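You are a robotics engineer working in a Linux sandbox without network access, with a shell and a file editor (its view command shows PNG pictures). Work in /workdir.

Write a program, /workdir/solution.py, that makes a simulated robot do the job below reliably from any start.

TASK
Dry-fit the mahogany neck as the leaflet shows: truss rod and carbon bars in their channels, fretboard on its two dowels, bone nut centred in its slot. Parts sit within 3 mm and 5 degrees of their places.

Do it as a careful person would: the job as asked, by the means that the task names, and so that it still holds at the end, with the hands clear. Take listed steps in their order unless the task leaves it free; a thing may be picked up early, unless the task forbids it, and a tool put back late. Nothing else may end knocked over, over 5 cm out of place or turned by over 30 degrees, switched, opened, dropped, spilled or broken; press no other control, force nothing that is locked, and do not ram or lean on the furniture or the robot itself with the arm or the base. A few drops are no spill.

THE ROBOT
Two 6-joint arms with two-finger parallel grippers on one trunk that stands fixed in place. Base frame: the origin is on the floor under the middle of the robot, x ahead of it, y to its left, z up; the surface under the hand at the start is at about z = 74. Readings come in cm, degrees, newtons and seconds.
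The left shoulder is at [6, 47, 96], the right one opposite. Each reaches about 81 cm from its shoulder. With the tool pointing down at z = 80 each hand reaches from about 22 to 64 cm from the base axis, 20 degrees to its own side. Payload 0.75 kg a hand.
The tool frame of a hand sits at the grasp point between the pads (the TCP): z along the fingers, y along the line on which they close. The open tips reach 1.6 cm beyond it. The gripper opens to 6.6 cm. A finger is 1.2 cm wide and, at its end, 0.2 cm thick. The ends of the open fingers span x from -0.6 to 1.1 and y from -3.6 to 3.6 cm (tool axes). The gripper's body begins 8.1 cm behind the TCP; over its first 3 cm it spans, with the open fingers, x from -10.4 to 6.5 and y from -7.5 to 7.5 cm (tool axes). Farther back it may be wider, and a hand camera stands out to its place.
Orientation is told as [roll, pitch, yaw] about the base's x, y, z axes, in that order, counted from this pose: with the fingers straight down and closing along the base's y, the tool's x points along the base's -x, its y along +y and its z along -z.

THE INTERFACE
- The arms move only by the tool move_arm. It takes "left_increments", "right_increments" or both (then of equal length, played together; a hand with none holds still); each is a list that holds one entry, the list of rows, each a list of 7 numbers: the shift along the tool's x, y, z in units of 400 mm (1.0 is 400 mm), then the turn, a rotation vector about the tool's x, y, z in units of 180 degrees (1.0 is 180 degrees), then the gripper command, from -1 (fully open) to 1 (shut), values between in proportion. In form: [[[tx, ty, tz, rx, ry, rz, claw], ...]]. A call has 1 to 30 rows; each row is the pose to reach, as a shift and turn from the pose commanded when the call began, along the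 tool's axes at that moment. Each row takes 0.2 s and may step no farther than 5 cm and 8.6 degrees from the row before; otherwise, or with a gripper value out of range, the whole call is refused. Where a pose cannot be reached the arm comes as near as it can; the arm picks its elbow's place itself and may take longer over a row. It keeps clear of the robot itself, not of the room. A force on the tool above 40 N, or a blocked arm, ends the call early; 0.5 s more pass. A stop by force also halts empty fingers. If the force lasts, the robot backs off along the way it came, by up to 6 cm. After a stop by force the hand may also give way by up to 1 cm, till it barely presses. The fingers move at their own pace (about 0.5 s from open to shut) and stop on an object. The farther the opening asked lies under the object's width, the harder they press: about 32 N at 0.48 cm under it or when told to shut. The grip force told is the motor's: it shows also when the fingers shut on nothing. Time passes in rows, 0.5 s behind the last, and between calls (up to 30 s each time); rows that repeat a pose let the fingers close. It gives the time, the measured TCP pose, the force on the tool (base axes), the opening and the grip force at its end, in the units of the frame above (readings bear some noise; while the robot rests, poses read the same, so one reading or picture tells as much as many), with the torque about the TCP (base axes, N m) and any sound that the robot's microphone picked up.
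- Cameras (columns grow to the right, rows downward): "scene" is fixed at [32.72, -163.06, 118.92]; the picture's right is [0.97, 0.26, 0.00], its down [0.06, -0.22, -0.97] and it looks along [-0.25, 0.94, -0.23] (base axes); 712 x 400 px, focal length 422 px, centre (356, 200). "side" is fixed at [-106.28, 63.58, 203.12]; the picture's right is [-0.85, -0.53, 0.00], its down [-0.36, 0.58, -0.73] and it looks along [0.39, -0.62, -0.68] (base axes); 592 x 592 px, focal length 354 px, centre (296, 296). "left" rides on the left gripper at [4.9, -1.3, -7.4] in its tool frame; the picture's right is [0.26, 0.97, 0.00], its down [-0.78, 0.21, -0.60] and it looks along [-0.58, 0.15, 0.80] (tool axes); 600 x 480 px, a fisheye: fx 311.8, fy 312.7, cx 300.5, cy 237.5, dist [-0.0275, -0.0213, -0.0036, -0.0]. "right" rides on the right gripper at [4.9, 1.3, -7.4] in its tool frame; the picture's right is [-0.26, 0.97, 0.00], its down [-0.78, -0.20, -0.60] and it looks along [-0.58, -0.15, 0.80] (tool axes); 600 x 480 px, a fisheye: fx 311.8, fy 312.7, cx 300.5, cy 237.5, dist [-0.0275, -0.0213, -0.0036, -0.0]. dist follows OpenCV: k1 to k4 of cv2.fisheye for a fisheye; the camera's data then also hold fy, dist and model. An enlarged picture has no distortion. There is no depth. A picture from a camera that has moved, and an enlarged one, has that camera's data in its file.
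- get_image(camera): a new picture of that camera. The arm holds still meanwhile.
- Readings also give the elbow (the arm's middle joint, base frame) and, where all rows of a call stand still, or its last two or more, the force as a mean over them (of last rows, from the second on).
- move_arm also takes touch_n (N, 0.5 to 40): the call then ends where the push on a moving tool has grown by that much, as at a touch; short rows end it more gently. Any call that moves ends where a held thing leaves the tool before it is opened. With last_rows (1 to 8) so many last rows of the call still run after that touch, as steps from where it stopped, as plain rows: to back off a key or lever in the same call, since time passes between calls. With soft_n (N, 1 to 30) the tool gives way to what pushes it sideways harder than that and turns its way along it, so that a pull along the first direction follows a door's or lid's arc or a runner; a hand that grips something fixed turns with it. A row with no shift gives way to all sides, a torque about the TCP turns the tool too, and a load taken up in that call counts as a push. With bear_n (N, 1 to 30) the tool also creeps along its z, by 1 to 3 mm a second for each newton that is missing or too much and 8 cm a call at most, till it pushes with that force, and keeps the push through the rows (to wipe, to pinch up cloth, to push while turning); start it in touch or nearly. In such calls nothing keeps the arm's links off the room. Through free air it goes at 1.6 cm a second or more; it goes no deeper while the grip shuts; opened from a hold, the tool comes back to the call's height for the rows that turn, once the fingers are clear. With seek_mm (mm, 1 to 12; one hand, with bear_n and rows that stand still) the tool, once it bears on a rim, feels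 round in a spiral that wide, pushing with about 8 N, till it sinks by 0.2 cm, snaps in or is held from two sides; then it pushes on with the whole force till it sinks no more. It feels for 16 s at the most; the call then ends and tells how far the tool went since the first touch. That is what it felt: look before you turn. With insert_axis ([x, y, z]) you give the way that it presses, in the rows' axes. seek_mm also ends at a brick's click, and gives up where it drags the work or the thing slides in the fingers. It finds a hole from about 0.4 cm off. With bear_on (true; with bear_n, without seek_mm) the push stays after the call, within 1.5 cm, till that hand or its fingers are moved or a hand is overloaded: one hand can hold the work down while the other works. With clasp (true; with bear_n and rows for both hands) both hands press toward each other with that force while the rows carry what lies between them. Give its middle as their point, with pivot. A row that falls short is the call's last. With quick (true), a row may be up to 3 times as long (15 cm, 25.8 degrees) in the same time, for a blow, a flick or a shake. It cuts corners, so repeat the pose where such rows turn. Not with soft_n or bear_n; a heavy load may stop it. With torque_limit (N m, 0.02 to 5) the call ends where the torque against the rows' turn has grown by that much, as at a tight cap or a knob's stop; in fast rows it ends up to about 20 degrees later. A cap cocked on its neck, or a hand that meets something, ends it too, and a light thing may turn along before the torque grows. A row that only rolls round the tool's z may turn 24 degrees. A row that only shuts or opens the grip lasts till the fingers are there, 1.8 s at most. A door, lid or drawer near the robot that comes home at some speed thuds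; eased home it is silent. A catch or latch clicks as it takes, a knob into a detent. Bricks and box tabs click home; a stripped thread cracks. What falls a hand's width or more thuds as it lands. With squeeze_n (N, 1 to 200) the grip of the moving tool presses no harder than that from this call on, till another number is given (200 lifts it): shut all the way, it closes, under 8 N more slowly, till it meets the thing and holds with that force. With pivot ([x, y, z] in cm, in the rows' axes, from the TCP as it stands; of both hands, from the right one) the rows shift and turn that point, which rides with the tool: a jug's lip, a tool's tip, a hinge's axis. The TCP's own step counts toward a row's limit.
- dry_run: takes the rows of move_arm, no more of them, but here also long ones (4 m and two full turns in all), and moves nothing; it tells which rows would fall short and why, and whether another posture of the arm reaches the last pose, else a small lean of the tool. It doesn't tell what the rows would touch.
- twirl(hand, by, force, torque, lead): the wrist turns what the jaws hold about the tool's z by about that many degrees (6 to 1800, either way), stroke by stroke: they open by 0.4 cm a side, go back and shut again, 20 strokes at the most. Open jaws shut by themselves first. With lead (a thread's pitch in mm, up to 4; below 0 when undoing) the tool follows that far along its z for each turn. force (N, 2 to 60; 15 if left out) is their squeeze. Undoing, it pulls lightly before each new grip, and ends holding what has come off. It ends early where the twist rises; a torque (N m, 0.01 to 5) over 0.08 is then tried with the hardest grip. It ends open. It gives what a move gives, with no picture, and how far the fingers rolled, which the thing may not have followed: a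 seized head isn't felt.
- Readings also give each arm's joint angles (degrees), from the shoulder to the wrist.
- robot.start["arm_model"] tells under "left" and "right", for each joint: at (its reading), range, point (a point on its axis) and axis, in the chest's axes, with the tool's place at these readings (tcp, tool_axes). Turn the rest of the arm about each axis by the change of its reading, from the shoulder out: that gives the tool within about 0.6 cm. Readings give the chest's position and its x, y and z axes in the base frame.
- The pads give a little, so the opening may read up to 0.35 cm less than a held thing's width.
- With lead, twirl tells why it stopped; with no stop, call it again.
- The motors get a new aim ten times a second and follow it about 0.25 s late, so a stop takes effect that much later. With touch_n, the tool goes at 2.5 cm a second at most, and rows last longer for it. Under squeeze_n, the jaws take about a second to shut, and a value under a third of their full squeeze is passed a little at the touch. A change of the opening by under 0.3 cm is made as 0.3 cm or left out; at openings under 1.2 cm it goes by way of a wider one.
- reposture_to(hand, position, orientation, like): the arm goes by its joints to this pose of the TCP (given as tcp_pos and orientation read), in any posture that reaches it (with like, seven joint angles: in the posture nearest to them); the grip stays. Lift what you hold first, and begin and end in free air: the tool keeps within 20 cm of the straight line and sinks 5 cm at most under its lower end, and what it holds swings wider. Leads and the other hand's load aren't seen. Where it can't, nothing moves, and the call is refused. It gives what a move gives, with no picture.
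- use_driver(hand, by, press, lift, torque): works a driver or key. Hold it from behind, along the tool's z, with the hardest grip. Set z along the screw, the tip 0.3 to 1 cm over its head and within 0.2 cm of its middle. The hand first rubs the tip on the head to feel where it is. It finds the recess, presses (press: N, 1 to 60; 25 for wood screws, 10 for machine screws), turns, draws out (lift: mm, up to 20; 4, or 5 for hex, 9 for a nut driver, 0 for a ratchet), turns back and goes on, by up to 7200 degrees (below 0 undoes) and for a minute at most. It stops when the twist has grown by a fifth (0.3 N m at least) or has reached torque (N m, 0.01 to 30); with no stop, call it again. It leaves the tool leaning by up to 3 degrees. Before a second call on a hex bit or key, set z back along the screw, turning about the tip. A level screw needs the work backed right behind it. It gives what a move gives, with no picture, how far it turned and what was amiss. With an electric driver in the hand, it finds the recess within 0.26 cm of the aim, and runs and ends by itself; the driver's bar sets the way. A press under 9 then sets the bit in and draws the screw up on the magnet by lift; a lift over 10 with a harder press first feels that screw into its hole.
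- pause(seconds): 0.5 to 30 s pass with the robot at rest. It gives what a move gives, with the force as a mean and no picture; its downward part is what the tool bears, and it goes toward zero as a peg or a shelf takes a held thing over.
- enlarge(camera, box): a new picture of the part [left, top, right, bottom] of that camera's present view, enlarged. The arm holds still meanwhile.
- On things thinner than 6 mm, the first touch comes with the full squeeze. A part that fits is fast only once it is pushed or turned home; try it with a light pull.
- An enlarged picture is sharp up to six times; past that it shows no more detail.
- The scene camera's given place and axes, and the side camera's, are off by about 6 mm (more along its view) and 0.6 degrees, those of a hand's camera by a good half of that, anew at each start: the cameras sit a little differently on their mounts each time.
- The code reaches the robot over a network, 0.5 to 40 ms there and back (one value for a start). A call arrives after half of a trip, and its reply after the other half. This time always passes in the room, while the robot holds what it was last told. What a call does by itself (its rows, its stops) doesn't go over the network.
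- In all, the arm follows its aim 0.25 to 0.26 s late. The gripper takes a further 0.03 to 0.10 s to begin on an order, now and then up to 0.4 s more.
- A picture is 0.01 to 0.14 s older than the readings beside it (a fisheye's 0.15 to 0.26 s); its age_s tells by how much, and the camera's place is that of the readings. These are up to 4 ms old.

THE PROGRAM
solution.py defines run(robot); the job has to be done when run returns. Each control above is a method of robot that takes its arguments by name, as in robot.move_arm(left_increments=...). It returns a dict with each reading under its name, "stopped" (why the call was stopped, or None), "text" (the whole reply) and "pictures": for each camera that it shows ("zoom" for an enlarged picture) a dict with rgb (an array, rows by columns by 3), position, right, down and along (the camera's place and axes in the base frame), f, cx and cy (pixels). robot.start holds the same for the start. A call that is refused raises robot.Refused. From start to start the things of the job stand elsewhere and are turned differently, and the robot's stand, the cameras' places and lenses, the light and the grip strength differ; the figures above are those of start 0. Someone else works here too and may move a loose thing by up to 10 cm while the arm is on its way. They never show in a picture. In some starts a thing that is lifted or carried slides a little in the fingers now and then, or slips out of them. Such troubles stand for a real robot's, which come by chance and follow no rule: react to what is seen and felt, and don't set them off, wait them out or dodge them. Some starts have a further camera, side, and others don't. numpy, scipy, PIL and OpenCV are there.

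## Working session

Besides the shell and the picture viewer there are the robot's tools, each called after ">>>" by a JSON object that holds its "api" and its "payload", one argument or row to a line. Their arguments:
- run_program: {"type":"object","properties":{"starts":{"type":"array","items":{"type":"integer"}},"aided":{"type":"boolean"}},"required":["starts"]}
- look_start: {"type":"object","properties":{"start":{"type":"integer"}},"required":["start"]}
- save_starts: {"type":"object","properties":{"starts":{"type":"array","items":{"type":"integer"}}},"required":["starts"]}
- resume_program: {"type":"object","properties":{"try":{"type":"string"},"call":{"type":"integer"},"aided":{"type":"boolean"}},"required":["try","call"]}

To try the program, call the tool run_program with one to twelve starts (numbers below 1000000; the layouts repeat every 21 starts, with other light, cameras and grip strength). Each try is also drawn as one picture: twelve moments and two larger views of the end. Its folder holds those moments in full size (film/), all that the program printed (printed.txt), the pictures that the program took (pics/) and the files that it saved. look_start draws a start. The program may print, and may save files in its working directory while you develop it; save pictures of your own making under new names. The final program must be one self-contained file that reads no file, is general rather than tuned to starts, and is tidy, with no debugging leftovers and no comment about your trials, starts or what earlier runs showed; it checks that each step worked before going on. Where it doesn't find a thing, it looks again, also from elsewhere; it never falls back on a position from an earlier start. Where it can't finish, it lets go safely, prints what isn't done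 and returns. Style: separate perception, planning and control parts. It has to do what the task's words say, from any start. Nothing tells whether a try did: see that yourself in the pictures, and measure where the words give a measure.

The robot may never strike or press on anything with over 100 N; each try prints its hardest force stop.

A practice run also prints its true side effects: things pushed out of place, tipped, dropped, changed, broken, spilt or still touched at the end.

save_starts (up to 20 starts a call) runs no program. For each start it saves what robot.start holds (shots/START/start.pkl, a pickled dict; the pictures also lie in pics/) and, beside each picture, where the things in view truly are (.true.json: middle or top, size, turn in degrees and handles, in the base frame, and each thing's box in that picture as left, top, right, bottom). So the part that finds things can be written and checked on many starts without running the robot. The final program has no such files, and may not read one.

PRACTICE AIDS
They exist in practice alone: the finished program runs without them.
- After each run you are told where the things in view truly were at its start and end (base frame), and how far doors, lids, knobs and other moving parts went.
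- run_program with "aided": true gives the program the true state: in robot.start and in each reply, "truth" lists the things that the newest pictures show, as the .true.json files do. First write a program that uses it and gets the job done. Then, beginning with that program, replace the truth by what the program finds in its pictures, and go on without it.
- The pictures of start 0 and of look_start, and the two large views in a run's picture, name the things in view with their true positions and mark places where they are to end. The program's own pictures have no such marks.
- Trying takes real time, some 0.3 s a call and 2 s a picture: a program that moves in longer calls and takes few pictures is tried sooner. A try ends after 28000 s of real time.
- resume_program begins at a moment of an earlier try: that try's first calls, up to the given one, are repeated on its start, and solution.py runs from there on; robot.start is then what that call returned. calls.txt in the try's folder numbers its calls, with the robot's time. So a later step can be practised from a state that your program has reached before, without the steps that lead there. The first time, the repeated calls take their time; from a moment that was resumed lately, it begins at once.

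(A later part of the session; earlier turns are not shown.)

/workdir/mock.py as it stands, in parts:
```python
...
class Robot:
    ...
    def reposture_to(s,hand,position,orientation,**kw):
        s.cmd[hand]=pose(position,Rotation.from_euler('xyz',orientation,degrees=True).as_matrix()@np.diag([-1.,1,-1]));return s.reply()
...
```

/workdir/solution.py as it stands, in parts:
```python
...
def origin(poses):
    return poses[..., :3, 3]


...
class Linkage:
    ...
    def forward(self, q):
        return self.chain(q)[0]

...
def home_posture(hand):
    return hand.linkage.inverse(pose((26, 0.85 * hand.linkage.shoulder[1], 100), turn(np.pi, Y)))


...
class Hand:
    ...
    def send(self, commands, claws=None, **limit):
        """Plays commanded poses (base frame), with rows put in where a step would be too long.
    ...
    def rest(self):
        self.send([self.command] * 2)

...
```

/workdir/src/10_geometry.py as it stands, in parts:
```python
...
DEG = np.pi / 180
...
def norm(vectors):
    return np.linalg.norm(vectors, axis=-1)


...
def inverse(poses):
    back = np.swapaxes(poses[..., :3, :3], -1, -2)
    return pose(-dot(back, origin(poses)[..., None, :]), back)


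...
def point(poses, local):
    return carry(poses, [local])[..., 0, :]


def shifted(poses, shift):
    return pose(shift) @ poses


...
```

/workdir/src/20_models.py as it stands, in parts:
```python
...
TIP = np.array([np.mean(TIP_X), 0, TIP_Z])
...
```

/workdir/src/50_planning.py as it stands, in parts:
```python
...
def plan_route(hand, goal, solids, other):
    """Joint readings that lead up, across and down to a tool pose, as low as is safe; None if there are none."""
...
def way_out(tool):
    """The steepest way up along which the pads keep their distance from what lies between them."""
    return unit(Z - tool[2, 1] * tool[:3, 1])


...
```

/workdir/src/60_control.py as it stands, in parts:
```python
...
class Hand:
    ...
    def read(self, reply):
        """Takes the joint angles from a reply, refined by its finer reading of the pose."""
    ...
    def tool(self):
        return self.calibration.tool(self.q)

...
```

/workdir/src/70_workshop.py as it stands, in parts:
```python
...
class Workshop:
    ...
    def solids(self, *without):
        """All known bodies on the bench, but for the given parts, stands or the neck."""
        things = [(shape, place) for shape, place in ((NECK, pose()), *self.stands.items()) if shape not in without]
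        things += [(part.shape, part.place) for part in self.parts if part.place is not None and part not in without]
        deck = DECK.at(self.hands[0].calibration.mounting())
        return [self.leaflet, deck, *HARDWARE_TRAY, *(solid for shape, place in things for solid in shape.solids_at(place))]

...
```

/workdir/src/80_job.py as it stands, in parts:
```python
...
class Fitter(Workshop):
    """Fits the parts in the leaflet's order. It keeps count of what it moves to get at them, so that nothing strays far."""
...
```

```bash
cd /workdir; grep -E '^(851|852|853|997|998) ' runs/039_start106/calls.txt | cut -c1-400; head -3 runs/039_start106/calls.txt | cut -c1-200; python3 - <<'EOF'
import pickle
s=pickle.load(open('/workdir/runs/039_start106/dbg/start.pkl','rb'))
m=s['arm_model']['right']
print([ (j['range']) for j in m['joints']] if 'joints' in m else m)
EOF
grep -n "def inverse" -A32 src/40_calibration.py src/10_geometry.py | grep -v "^--" | cut -d- -f3- | head -70
```

```text
851 1269.4 s move_arm
852 1270.3 s move_arm
853 1271.1 s move_arm
997 1515.1 s move_arm
998 1516.1 s move_arm
1 3.5 s move_arm
2 5.4 s move_arm
3 6.3 s move_arm
{'at': [52.08, 17.68, 0.0, 78.88, 0.05, 84.73, 51.78], 'range': [[-175.0, 175.0], [-104.0, 70.0], [0.0, 0.0], [2.0, 178.0], [-175.0, 175.0], [-105.0, 126.0], [-175.0, 175.0]], 'point': [[6.0, -47.0, -4.8], [6.0, -47.0, 0.0], [6.0, -47.0, 0.0], [15.08, -35.34, 26.77], [27.29, -19.66, 24.49], [33.4, -11.82, 23.35], [33.25, -12.0, 12.88]], 'axis': [[0.0, 0.0, 1.0], [-0.7889, 0.6145, 0.0], [0.0, 0.0, 0.0], [-0.7889, 0.6145, 0.0], [0.6105, 0.7837, -0.1142], [-0.7888, 0.6146, 0.0009], [-0.0144, -0.0171, -0.9998]], 'slides': [False, False, False, False, False, False, False], 'tcp': [33.12, -12.17, 3.38], 'tool_axes': [[-0.9999, -0.0043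, 0.0137], [-0.0046, 0.9998, -0.0171], [-0.0136, -0.0171, -0.9998]]}
src/40_calibration.py:38:    def inverse(self, tool):
        """Joint angles with the elbow up and the wrist bent down; a pose too far away gets a straight elbow."""
        way = origin(tool) - self.hand * tool[..., :3, 2] - self.shoulder
        swing = np.arctan2(way[..., 1], way[..., 0])
        cosine = (dot(way, way) - self.upper ** 2 - self.fore ** 2) / (2 * self.upper * self.fore)
        bend = np.arccos(np.clip(cosine, -1, 1))
        lean = np.arctan2(norm(way[..., :2]), way[..., 2])
        lean = lean - np.arctan2(self.fore * np.sin(bend), self.upper + self.fore * cosine.clip(-1, 1))
        rest = turn(-lean - bend, Y) @ turn(-swing, Z) @ tool[..., :3, :3]
        wrist = (np.arctan2(rest[..., 1, 2], rest[..., 0, 2]), np.arccos(rest[..., 2, 2].clip(-1, 1)),
                 np.arctan2(rest[..., 2, 1], -rest[..., 2, 0]))
        return np.stack([swing, lean - self.crank, bend + self.crank, *wrist], axis=-1)


class Calibration:
    """Maps joint readings to the true tool pose in the neck frame, and learns from every look at the neck.

    The model has a base pose, joint offsets, sag under gravity and a tool offset. What it leaves over is
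    interpolated between looks from similar postures. Old looks count less, since the neck may get nudged.
    """
    PRIOR = np.r_[spread((8, 8, 0.7), (0.4, 0.4, 8)), spread(2.5 * DEG, 2.5), np.array([0.4, 0.4, 2, 2]) * DEG / 40,
                  spread(0.08, 0.15)]
    LOCAL = np.diag(spread(0.05, 0.1) ** 2)
    NOISE = np.diag(spread(0.012, 0.03) ** 2)
    AGEING = np.diag(spread(0.012, 0.02) ** 2)

    def __init__(self, linkage, base):
        self.linkage, self.base = linkage, base
        self.values, self.covariance = np.zeros(len(self.PRIOR)), np.diag(self.PRIOR ** 2)
        self.postures, self.tools, self.errors, self.weights = np.zeros((0, 6)), [], [], np.zeros((0, 6))

    def mounting(self, values=None):
        values = self.values if values is None else values
src/10_geometry.py:47:def inverse(poses):
    back = np.swapaxes(poses[..., :3, :3], -1, -2)
    return pose(-dot(back, origin(poses)[..., None, :]), back)


def carry(poses, points):
    """Maps points (n x 3) through one pose or through each of many."""
    return np.asarray(points, float) @ np.swapaxes(poses[..., :3, :3], -1, -2) + origin(poses)[..., None, :]


def point(poses, local):
    return carry(poses, [local])[..., 0, :]


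def shifted(poses, shift):
    return pose(shift) @ poses


def twisted(poses, twist, pivot):
    """Shifts by twist[:3] and turns by the rotation vector twist[3:] about the pivot."""
    twist = np.asarray(twist, float)
    rotation = turn(1.0, twist[..., 3:])
    return pose(pivot - dot(rotation, np.asarray(pivot)[..., None, :]) + twist[..., :3], rotation) @ poses


def twist_between(start, end, pivot):
    motion = end @ inverse(start)
    moved = dot(motion[..., :3, :3], np.asarray(pivot)[..., None, :]) + origin(motion)
    return np.concatenate([moved - pivot, rotvec(motion[..., :3, :3])], axis=-1)


def between(start, end, step, angle, pivot=None):
    """Even steps from one pose (left out) to another, with the pivot on a straight line."""
```

```bash
cd /workdir; grep -n "def rod_shape" -A22 src/20_models.py | tail -14; grep -n "class Chart" -A125 src/30_perception.py | cut -d- -f2-; grep -B3 -A1 'found truss' runs/039_start106/out.txt | grep -E 'cand truss' | cut -c1-120
```

```text
152-        edges.append(mirrored(line((0.3, y, -0.4), (0.3, y, 0.4), inward, BLUE, (X, 0 * X))))
153-    marks = np.vstack([streak(AZURE, *sleeve, 0.9), probes(BROWN, 0.2, [0], np.linspace(-21, -18.8, 8))])
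154-    return Shape([body, *ends, brass], np.concatenate(edges), [(UPRIGHT, marks)])
155-
156-
157-BOARD_LENGTH, SCALE_LENGTH = 47.0, 63.6
158-BOARD_Y = NUT_SLOT[0] - BOARD_LENGTH / 2
159-
160-
161-def board_half_width(y):
162-    return np.interp(y, (-BOARD_LENGTH / 2, BOARD_LENGTH / 2), (2.9, 2.15))
163-
164-
165-def board_shape():
257:class Chart:
    """The space just above the bench in cells, each with the share of views that see a colour there."""
    CELL, LEVEL = 0.2, 0.4
    LOW, HIGH = np.array([-25, -40, 0.2]), np.array([27, 38, 5.1])

    def __init__(self, views, sticks=()):
        """The sticks, given by their two ends, are left out of every picture."""
        coarse = plane_grid(*np.transpose([self.LOW[:2] + 0.5, self.HIGH[:2]]), 0, 1.0)
        self.levels = np.arange(self.LOW[2], self.HIGH[2], self.LEVEL)
        size = (5 * coarse.shape[1], 5 * coarse.shape[0])
        sums = np.zeros((len(self.levels), *size[::-1], 4), np.float32)
        self.cover = np.zeros(sums.shape[:-1], np.float32)
        for view in views:
            classes, clear = colour_classes(view), finger_free(view).astype(np.float32)
            for spot in (spot for ends in sticks for spot in np.linspace(*ends, 90)):
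                if unit(spot - view.eye) @ view.place[:3, 2] > 0.5:
                    radius = 0.62 * view.focal / ((spot - view.eye) @ view.place[:3, 2]) + 1.5
                    cv2.circle(clear, view.pixels(spot).round().astype(int).tolist(), int(radius), 0, -1)
            for level, z in enumerate(self.levels if classes is not None else ()):
                points = coarse + z * Z
                weight = ramp(norm(points - view.eye) ** 2 / view.focal / (view.eye[2] - z), 0.26, 0.12)
                weight *= on_bench(view.eye + (points - view.eye) * view.eye[2] / (view.eye[2] - z), 0.4)
                weight[weight > 0] *= view.shows(points[weight > 0])
                pixels = cv2.resize(view.pixels(points).astype(np.float32), size)
                weight = cv2.resize(weight.astype(np.float32), size) * cv2.remap(clear, pixels, None, cv2.INTER_NEAREST)
                sums[level] += cv2.remap(classes.astype(np.float32), pixels, None, cv2.INTER_LINEAR) * weight[..., None]
                self.cover[level] += weight
        self.shares = sums / (self.cover[..., None] + 0.6)

    def scores(self, stance, places):
        """How well the colours bear out a shape in one of its stances, at each of many poses."""
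        attitude, marks = stance
        cells = (carry(places, marks[:, :3] @ attitude) - self.LOW) / (self.CELL, self.CELL, self.LEVEL) - (0.5, 0.5, 0)
        index = [cells[..., 2].clip(0), cells[..., 0], cells[..., 1], np.broadcast_to(marks[:, 3], cells.shape[:-1])]
        return map_coordinates(self.shares, index, order=1) @ marks[:, 4]

    def score(self, shape, place):
        """The best score at a pose, or just above it for a shape that is sunk into the neck."""
        return max(self.scores(stance, shifted(place, np.outer((0, 0.5), Z))).max() for stance in shape.stances)

    def peaks(self, flat, marks, yaws, count):
        """The best (x, y, yaw) for probes on a flattened chart."""
        best, best_yaw = np.full(flat.shape[:2], -1.0), np.zeros(flat.shape[:2])
        for yaw in yaws:
            cells = np.round((marks[:, :3] @ turn(yaw, Z).T)[:, :2] / self.CELL).astype(int)
            half, score = abs(cells).max(axis=0), 0
            for colour in np.unique(marks[:, 3]):
                kernel, chosen = np.zeros(2 * half + 1, np.float32), marks[:, 3] == colour
                np.add.at(kernel, tuple((cells[chosen] + half).T), marks[chosen, 4])
                score = score + cv2.filter2D(flat[..., int(colour)], -1, kernel, borderType=cv2.BORDER_CONSTANT)
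            best_yaw[score > best] = yaw
            best = np.maximum(best, score)
        cells = np.argwhere(best == maximum_filter(best, 7))
        cells = cells[np.argsort(-best[tuple(cells.T)])[:count]]
        return [(*(self.LOW[:2] + (cell + 0.5) * self.CELL), best_yaw[tuple(cell)]) for cell in cells]

    def search(self, shape, yaws, tilts, count, solids):
        """Likely poses of a shape among the solids, as (score, pose), the best first."""
        found = []
        for attitude, marks in shape.stances:
            heights = marks[marks[:, 4] > 0, 2] - (shape.corners @ attitude.T)[:, 2].min()
            layers = uniform_filter1d(self.shares, 1 + round(np.ptp(heights) / self.LEVEL), axis=0)
            flats = layers.max(axis=0), layers[abs(self.levels - heights.mean() - 0.1).argmin()]
            for x, y, yaw in (peak for flat in flats for peak in self.peaks(flat, marks, yaws * DEG, count)):
                turned = turn(yaw, Z) @ turn(np.array(tilts) * DEG, X) @ attitude
                lowest = carry(pose(rotation=turned), shape.corners)[..., 2].min(axis=-1)
                lifts = np.arange(0, NECK_TOP + 0.7, 0.1)[:, None] - lowest
                places = pose((x, y, 0) + lifts[..., None] * Z, turned).reshape(-1, 4, 4)
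                scores = self.scores((attitude, marks), places)
                possible = (i for i in np.argsort(-scores)[:30] if can_lie(shape, places[i], solids))
                found += [(scores[i], places[i]) for i in itertools.islice(possible, 1)]
        found.sort(key=lambda entry: -entry[0])
        corners = [carry(place, shape.corners) for _, place in found]
        return [entry for i, entry in enumerate(found) if all(norm(corners[i] - better).max() > 0.35 for better in corners[:i])]

    def erase(self, solid):
        """Forgets the colours under and around a solid."""
        cells = plane_grid(*np.transpose([self.LOW[:2] + self.CELL / 2, self.HIGH[:2]]), self.LOW[2], self.CELL)
        self.shares[:, solid.distance(cells) < 1] = 0

    def leaflet(self):
        """The leaflet as an obstacle, from the large white patch behind the neck; None if there is none."""
        white = (self.shares[0, ..., WHITE] > 0.45).astype(np.uint8)
        white[:int((8 - self.LOW[0]) / self.CELL)] = 0
        count, labels, boxes, _ = cv2.connectedComponentsWithStats(cv2.morphologyEx(white, cv2.MORPH_OPEN, np.ones((7, 7))))
        if count < 2 or boxes[1:, cv2.CC_STAT_WIDTH].max() * self.CELL < 15:
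            return None
        patch = labels == 1 + boxes[1:, cv2.CC_STAT_WIDTH].argmax()
        columns = np.flatnonzero(patch.any(axis=0))
        xs, ys = (self.LOW[:2] + np.column_stack([patch.argmax(axis=0)[columns], columns]) * self.CELL).T
        slope, offset = siegelslopes(xs, ys)
        return leaflet_solid(np.array([(offset + slope * y, y, 0) for y in ys[[0, -1]]]))


def can_lie(shape, place, solids):
    """Tells whether a shape sticks in no solid. A small one has to touch one, while a long one may lie on unknown props."""
    gap = clearance(carry(place, shape.wires), [BENCH, *solids])
    return gap > -0.35 and (gap < 0.3 or shape.size.max() > 10) and clearance(origin(place), solids) > 0


def black_share(views, points):
    """The share of the points that are not seen to be coloured: on average over the sharp views, and in all of them at once."""
    seen, coloured = [], []
    for view in views:
        colour = log_colour(view.colours(view.pixels(points)[None]))[0]
        seen.append(view.shows(points, beyond=4) & (norm(points - view.eye) < 0.06 * view.focal))
        coloured.append(seen[-1] & (abs(colour[:, 2] - colour[:, 0]) > 0.33))
    return 1 - np.sum(coloured) / np.sum(seen) if np.any(seen) else 0.0, 1 - np.any(coloured, axis=0).mean()


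def lies_flush(views, goal, within):
    """Tells whether a carbon bar fills its channel with neither end higher than so much.

    Its edges are no guide there, since they cannot be told from the many other edges along the neck.
    """
    top = BAR.size[2] / 2
    for ys in (np.arange(-17, -8.0, 0.5), np.arange(17, 8.0, -0.5)):
        face, above = (carry(goal, list(itertools.product(xs, ys, [z]))) for xs, z in (([0], top), ((-0.18, 0.18), top + within)))
        if black_share(views, face)[0] < 0.6 or black_share(views, above)[1] > 0.7:
            return False
    return True


def near_views(views, shape, place, count=12):
    """The views that show a shape most sharply."""
    points = carry(place, shape.wires[::max(1, len(shape.wires) // 40)])
[ 25 c109 274s]   cand truss rod 2.09 q1.00/789 (-8.77 -9.49 1.89) y-4.4 p0.1 r0.0
[ 79 c279 713s]   cand truss rod 2.03 q0.97/708 (-7.14 -9.07 1.38) y-3.2 p2.5 r-0.1
[171 c639 1291s]   cand truss rod 2.05 q0.93/670 (0.43 -7.54 3.62) y-179.9 p-0.1 r0.0
[224 c803 1535s]   cand truss rod 2.12 q1.00/607 (0.44 -7.51 3.62) y-179.9 p-0.1 r0.0
[273 c950 1775s]   cand truss rod 2.10 q0.97/676 (0.43 -7.53 3.68) y-179.9 p-0.3 r0.2
[322 c1093 1991s]   cand truss rod 2.13 q0.99/630 (0.42 -7.53 3.66) y-179.9 p-0.1 r-0.2
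```

```bash
cd /workdir; export OPENBLAS_NUM_THREADS=1; ls runs/039_start106/dbg | grep state | tr '\n' ' '; cat dev.py; cat > /tmp/t2.py <<'EOF'
exec(open('/workdir/dev.py').read())
class R: start=pickle.load(open('/workdir/runs/039_start106/dbg/start.pkl','rb'))
S=pickle.load(open('/workdir/runs/039_start106/dbg/state_850.pkl','rb'))
self=Fitter(R)
for h,d in zip(self.hands,S['hands']):vars(h.calibration).update(d.pop('cal'));vars(h).update(d)
for p,(a,b) in zip(self.parts,S['parts']):p.place,p.goal=a,b
h=self.hands[0];L=h.linkage
print('bias',h.bias/DEG,'q',h.q/DEG,'adrift',h.adrift,'crank',L.crank/DEG,L.upper,L.fore,L.hand,'other',self.hands[1].q/DEG)
print('cmd',L.inverse(h.command)/DEG)
rod=self.parts[0]
g=[x for x in ROD_KIND.grasps if norm(x['tool'][:3,2]-(-.14,-.17,-.98))<.03 and norm(x['tool'][:3,1]-(.99,0,-.14))<.03 and norm(point(x['tool'],TIP)-(.07,-.34,.04))<.05][0]['tool']
t=rod.place@g
r=plan_route(h,shifted(t,3.5*way_out(t)),self.solids(),h.partner)
for q in r[-9:]:print((q/DEG).round(1),point(h.calibration.tool(q),TIP).round(1))
EOF
python3 /tmp/t2.py
```

```text
state_1123.pkl state_155.pkl state_308.pkl state_688.pkl state_850.pkl state_996.pkl # offline helpers: exec(open('dev.py').read())
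import glob,pickle,time,sys,json,os
for _f in sorted(glob.glob('/workdir/src/*.py')):exec(compile(open(_f).read(),_f,'exec'))
exec(open('/workdir/devlib.py').read())
def _pp(p):return '(%.2f %.2f %.2f) y%.1f p%.1f r%.1f'%(*origin(p),np.arctan2(-p[0,1],p[1,1])/DEG,np.arcsin(p[2,1].clip(-1,1))/DEG,np.arcsin(-p[2,0].clip(-1,1))/DEG) if p is not None else 'None'
bias [ 0.386 -5.15   3.765 -0.904 -2.599 -0.249] q [ 19.547 -26.487 127.003  -0.04   79.647  19.627] adrift False crank 11.198493264859646 30.57834037353891 30.008485466614275 19.975029411743066 other [ 13.056  13.123 104.867 -19.537  69.78  111.94 ]
cmd [ 19.701 -31.007 130.685  -1.004  77.004  19.064]
[ 38.   42.9  52.5   1.2  73.2 -31.7] [ -0.7 -15.5  15.8]
[ 38.8  45.8  49.4   1.2  72.9 -33.8] [ -0.4 -14.2  14.6]
[ 39.6  48.7  46.3   1.3  72.7 -35.9] [ -0.2 -12.9  13.5]
[ 40.3  51.6  43.2   1.3  72.4 -38.1] [ -0.  -11.7  12.3]
[ 41.1  54.5  40.1   1.4  72.1 -40.2] [  0.1 -10.5  11. ]
[ 41.9  57.4  37.    1.4  71.9 -42.4] [ 0.1 -9.4  9.7]
[ 42.6  60.3  33.8   1.5  71.6 -44.5] [ 0.  -8.2  8.4]
[ 43.4  63.2  30.7   1.5  71.3 -46.6] [-0.1 -7.2  7.1]
[ 43.4  63.2  30.7   1.5  71.3 -46.6] [-0.1 -7.2  7.1]
```

```bash
cd /workdir; export OPENBLAS_NUM_THREADS=1; cat > /tmp/t3.py <<'EOF'
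exec(open('/workdir/dev.py').read())
for r in sys.argv[1:]:
  print(r)
  for f in sorted(glob.glob(f'/workdir/runs/{r}/dbg/state_*.pkl'),key=lambda f:int(f.split('_')[-1][:-4])):
    S=pickle.load(open(f,'rb'));print(' ',f.split('_')[-1][:-4],*[(h['bias']/DEG).round(1).tolist() for h in S['hands']])
EOF
python3 /tmp/t3.py 039_start106 039_start109 039_start105 | cut -c1-110
```

```text
039_start106
  155 [0.7, 0.0, -0.5, -0.8, 0.7, 0.9] [0.0, 0.2, -0.2, 0.3, 0.3, -0.3]
  308 [-0.0, -1.3, 0.5, -0.2, -0.3, 0.1] [0.0, -0.5, -0.1, 0.2, -0.6, -0.0]
  688 [0.6, -3.2, 2.7, -0.3, -2.0, 0.6] [0.1, -1.1, 0.7, -0.2, -0.5, -0.0]
  850 [0.4, -5.2, 3.8, -0.9, -2.6, -0.2] [-0.2, -0.7, 0.4, 0.1, -0.2, -0.3]
  996 [0.7, -6.5, 3.9, -1.1, -2.0, -0.4] [-0.1, -0.6, -0.1, 0.4, -0.1, -0.5]
  1123 [1.3, -6.5, 5.3, -1.3, -4.2, 0.3] [-0.5, 0.0, 0.3, -0.1, -0.3, -0.9]
039_start109
  134 [0.3, 0.2, -0.3, -0.5, 0.2, 0.2] [0.2, 0.1, 0.0, 0.2, -0.1, 0.1]
  289 [-0.0, -1.0, -0.5, -0.2, 0.4, 0.0] [0.1, 0.5, -0.5, 0.3, -0.1, -0.2]
  441 [-0.4, -2.8, 0.6, -0.2, -0.1, -0.1] [0.0, 0.1, 0.0, 0.4, -0.4, -0.4]
  543 [-0.7, -3.8, 2.4, -0.1, -2.0, -0.4] [0.0, -0.4, 0.3, 0.8, -0.2, -0.4]
  645 [-0.0, -2.6, 0.9, -1.6, -0.7, 1.1] [-0.1, -0.6, 1.3, 0.8, -0.6, -0.6]
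  758 [-0.4, -3.4, 1.5, -0.2, -1.4, -0.2] [0.1, -0.0, 0.1, 0.5, -0.4, -0.5]
  833 [-0.7, -3.6, 1.9, 0.1, -1.7, -0.5] [0.0, -0.6, 0.9, -0.3, -0.9, 0.4]
  939 [-0.3, -3.4, 1.7, 0.0, 0.1, -0.5] [0.3, -1.2, 2.0, 0.4, -1.4, 0.1]
  1045 [-0.3, -2.8, 0.7, -0.0, -0.2, 0.1] [0.0, -0.2, 0.4, 0.9, -0.7, -0.6]
  1067 [-0.5, -3.5, 1.5, -0.1, -1.6, 0.1] [0.2, 0.1, 0.2, -0.5, -0.0, 0.8]
  1094 [-0.6, -3.6, 1.9, 0.1, -1.9, -0.4] [0.1, -0.9, 1.2, -0.6, -0.8, 0.9]
  1142 [-0.8, -2.5, 1.3, 1.2, -0.2, -1.6] [0.1, -0.2, 0.4, 0.0, -0.4, -0.1]
  1323 [-0.4, -4.4, 3.1, 0.2, -2.1, -0.6] [0.3, -0.7, 0.7, 0.6, -0.3, -0.0]
039_start105
  136 [0.3, -0.3, -0.0, 0.1, -0.1, 0.2] [-0.6, 0.9, -0.7, 0.6, 0.4, -0.7]
  236 [0.1, -0.6, 0.0, -0.2, -0.4, 0.1] [-0.1, -0.3, 0.0, 0.2, -0.2, 0.2]
  333 [0.1, -0.3, 0.1, 0.0, -0.2, 0.2] [-0.1, -0.1, -0.1, 0.0, -0.4, 0.2]
  430 [-0.1, -0.3, 0.2, 0.1, -0.3, -0.1] [0.0, -0.5, 0.4, 0.1, -0.3, -0.4]
  507 [0.1, -0.7, 0.4, -0.4, -0.6, 0.2] [0.0, -0.3, -0.3, 0.3, -0.0, -0.4]
  582 [0.0, -1.1, 1.2, 0.6, -1.1, -0.1] [0.1, -0.1, 0.2, 0.2, -0.3, -0.2]
  688 [-0.2, -0.6, 0.8, 0.2, -0.5, -0.2] [0.1, -0.2, -0.1, 0.1, -0.2, -0.1]
```

```bash
cd /workdir; cat build.py | head -20; cat > exp/sync.py <<'EOF'
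def _run(robot):
    self=Fitter(robot);h=self.hands[0]
    home=home_posture(h)
    def rep(t):print(t,'q-cmd',((h.q-h.linkage.inverse(h.command))/DEG).round(2),'pos',(origin(h.linkage.forward(h.q))-origin(h.command)).round(2))
    def tour():
        c=h.command
        h.send([shifted(c,(20,10,-8))]);h.rest();rep('  away');h.send([c]);h.rest();rep('  back')
    def sync():
        tool=h.linkage.forward(home)
        r=robot.reposture_to(hand=h.side,position=origin(tool).tolist(),orientation=[0,0,0],like=[float(a) for a in np.insert(home/h.linkage.signs/DEG,2,0)])
        print(r['text'][:160]);h.read(r);h.command=tool;rep('sync');h.rest();rep('rest')
    h.send([h.linkage.forward(home)]);h.rest();rep('home');tour()
    sync();tour()
    h.send([shifted(h.command,(20,10,-8))]);c=h.command
    h.send([shifted(h.command,(0,0,-3))],touch_n=.5);rep('touch');h.rest();rep('rest');h.send([c]);h.rest();rep('  away')
    h.send([h.linkage.forward(home)]);h.rest();rep('home')
    sync();tour()
    try:h.send([shifted(h.command,(55,10,-8))])
    except Trouble as t:print(t)
    rep('far');h.rest();h.send([c]);h.rest();rep('  away');h.send([h.linkage.forward(home)]);h.rest();rep('home')
    sync();tour()
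EOF
python3 build.py dev exp/sync.py; tail -5 solution.py
```

```text
import sys,glob
# build.py            -> final solution.py
# build.py dev [exp]  -> with dev hooks (and an experiment's run())
s='\n\n'.join(open(f).read().rstrip('\n')+'\n' for f in sorted(glob.glob('/workdir/src/*.py')))
if len(sys.argv)>1:
    s+='\n\n'+open('/workdir/devlib.py').read()+'\n'+open('/workdir/hooks.py').read()
    for f in sys.argv[2:]:s+='\n'+open(f).read()
open('/workdir/solution.py','w').write(s)
    sync();tour()
    try:h.send([shifted(h.command,(55,10,-8))])
    except Trouble as t:print(t)
    rep('far');h.rest();h.send([c]);h.rest();rep('  away');h.send([h.linkage.forward(home)]);h.rest();rep('home')
    sync();tour()
```

>>> {"api": "run_program", "payload": {
  "starts": [1],
  "aided": true
}}

```text
start 1: the program ran to its end; ended at 47 s after 37 calls; force stops 0; side effects: none; picture: runs/040_start1/film.png
truly, at the start (base frame, cm): blue truss rod middle [44.2, -4.9, 75.8], turned -94.0 degrees; carbon bar middle [35.9, -4.2, 75.7], turned -94.0 degrees; carbon bar middle [40.1, -4.5, 75.7], turned -94.0 degrees; dotted fretboard middle [64.9, 6.5, 75.7], turned -92.0 degrees; black dowel middle [31.3, 26.9, 74.9], turned 118.0 degrees; black dowel middle [29.8, 5.8, 74.9], turned -135.0 degrees; bone top nut middle [60.1, 15.7, 74.6], turned -104.0 degrees; rod rest middle [40.1, -4.5, 74.8], turned -94.0 degrees; dowel block middle [39.5, 29.0, 75.0], turned -90.0 degrees; mahogany neck middle [53.0, 4.6, 76.0], turned -90.0 degrees; gold speed knob middle [37.7, -37.3, 76.5], turned 90.0 degrees; gold speed knob middle [43.5, -37.3, 76.5], turned 90.0 degrees
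truly, at the end (base frame, cm): blue truss rod middle [44.2, -4.9, 75.8], turned -94.0 degrees; carbon bar middle [35.9, -4.2, 75.7], turned -94.0 degrees; carbon bar middle [40.1, -4.5, 75.7], turned -94.0 degrees; dotted fretboard middle [64.9, 6.5, 75.7], turned -92.0 degrees; black dowel middle [29.8, 5.8, 74.9], turned -135.0 degrees; bone top nut middle [60.1, 15.7, 74.6], turned -104.0 degrees; gold speed knob middle [37.7, -42.5, 76.5], turned 90.0 degrees; gold speed knob middle [37.7, -37.3, 76.5], turned 90.0 degrees; gold speed knob middle [37.7, -47.7, 76.5], turned 90.0 degrees; cream switch tip middle [43.5, -42.5, 77.0], turned 90.0 degrees; gold speed knob middle [43.5, -37.3, 76.5], turned 90.0 degrees; knurled switch nut middle [43.5, -47.7, 76.7], turned 90.0 degrees; thumbwheel post middle [49.3, -37.5, 76.5], turned 90.0 degrees; thumbwheel post middle [49.3, -42.5, 76.5], turned 90.0 degrees; cream switch ring middle [49.3, -47.7, 76.6], turned -90.0 degrees; hardware board middle [50.5, -42.5, 75.4], turned -90.0 degrees
```

```bash
cd /workdir; cut -c1-200 runs/040_start1/out.txt
```

```text
home q-cmd [ 0.07  0.55 -0.23  0.67 -0.29 -0.17] pos [ 0.14  0.32 -0.09]
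  away q-cmd [-0.25  0.05  0.27  0.72  0.09 -0.59] pos [-0.18 -0.03 -0.17]
  back q-cmd [ 0.51 -0.21 -0.01  0.68  0.01  0.3 ] pos [-0.16  0.39  0.08]
t: 9.3
left_tcp_pos: [29.89, 18.96, 108.09]
left_orientation: [0.9, 1.0, 0.0]
left_ft_force: [0.2, 0.0, 0.3]
left_torque: [-0.01, -0.07, 0.01]
left_grip_width: 
sync q-cmd [ 0.1   0.11  0.12  0.3  -0.01 -0.08] pos [-0.09  0.12 -0.1 ]
rest q-cmd [ 0.08  0.1   0.17  0.29 -0.02 -0.08] pos [-0.1   0.1  -0.13]
  away q-cmd [-0.29  0.12  1.53  0.01 -0.38 -0.34] pos [-0.56 -0.47 -0.83]
  back q-cmd [ 0.27  0.76 -0.21  0.01  0.08  0.24] pos [ 0.07  0.14 -0.17]
[  1 c14 11s] HALT right row 1 (right hand): the force on the tool changed by as much as was asked; the comma [0.1, 0.0, -0.4] [] tip [45.31 -30.36 89.57]
touch q-cmd [-0. -0. -0. -0.  0. -0.] pos [0. 0. 0.]
rest q-cmd [-0.01  0.   -0.    0.02 -0.   -0.01] pos [ 0. -0.  0.]
  away q-cmd [-0.34  0.53  0.67  0.   -0.1  -0.36] pos [-0.24 -0.38 -0.73]
home q-cmd [ 0.5  -0.55  0.11  0.   -0.25  0.45] pos [-0.06  0.18  0.15]
t: 24.5
left_tcp_pos: [29.89, 18.99, 108.09]
left_orientation: [0.9, 1.0, 0.0]
left_ft_force: [-0.6, -0.4, 0.2]
left_torque: [0.02, -0.04, 0.02]
left_grip_width
sync q-cmd [ 0.19 -0.23  0.23 -0.03 -0.13  0.1 ] pos [-0.09  0.03 -0.04]
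rest q-cmd [ 0.15  0.09  0.26 -0.02 -0.11  0.03] pos [-0.08  0.02 -0.17]
  away q-cmd [-0.67  0.09  1.43 -0.   -0.22 -0.77] pos [-0.45 -0.73 -0.76]
  back q-cmd [-0.28  0.96 -0.21  0.01 -0.07 -0.39] pos [ 0.2  -0.03 -0.25]
[  2 c26 19s] HALT right  [-7.4, -1.7, -0.4] ['right hand out of reach, approached as far as the arm can'] tip [61.38 -33.29 92.38]
the right arm stopped: right hand out of reach, approached as far as the arm can
far q-cmd [-0.  0. -0.  0.  0. -0.] pos [0. 0. 0.]
  away q-cmd [-0.41  1.39 -0.36 -0.02 -0.21 -0.29] pos [ 0.27 -0.23 -0.88]
home q-cmd [ 0.25  0.47  0.35 -0.04 -1.03  0.53] pos [ 0.19  0.15 -0.36]
t: 40.5
left_tcp_pos: [29.9, 19.0, 108.09]
left_orientation: [0.9, 1.0, 0.0]
left_ft_force: [-0.7, 0.2, 0.8]
left_torque: [-0.02, 0.01, -0.04]
left_grip_width: 
sync q-cmd [ 0.27  0.41  0.38 -0.1  -0.2   0.35] pos [-0.09  0.04 -0.35]
rest q-cmd [ 0.26  0.43  0.36 -0.09 -0.12  0.34] pos [-0.11  0.03 -0.35]
  away q-cmd [-0.29  0.18  1.08 -0.03 -0.03 -0.28] pos [-0.45 -0.44 -0.66]
  back q-cmd [ 0.49  0.63 -0.03 -0.06 -0.01  0.5 ] pos [ 0.01  0.17 -0.22]
[  2 c37 27s] END
```

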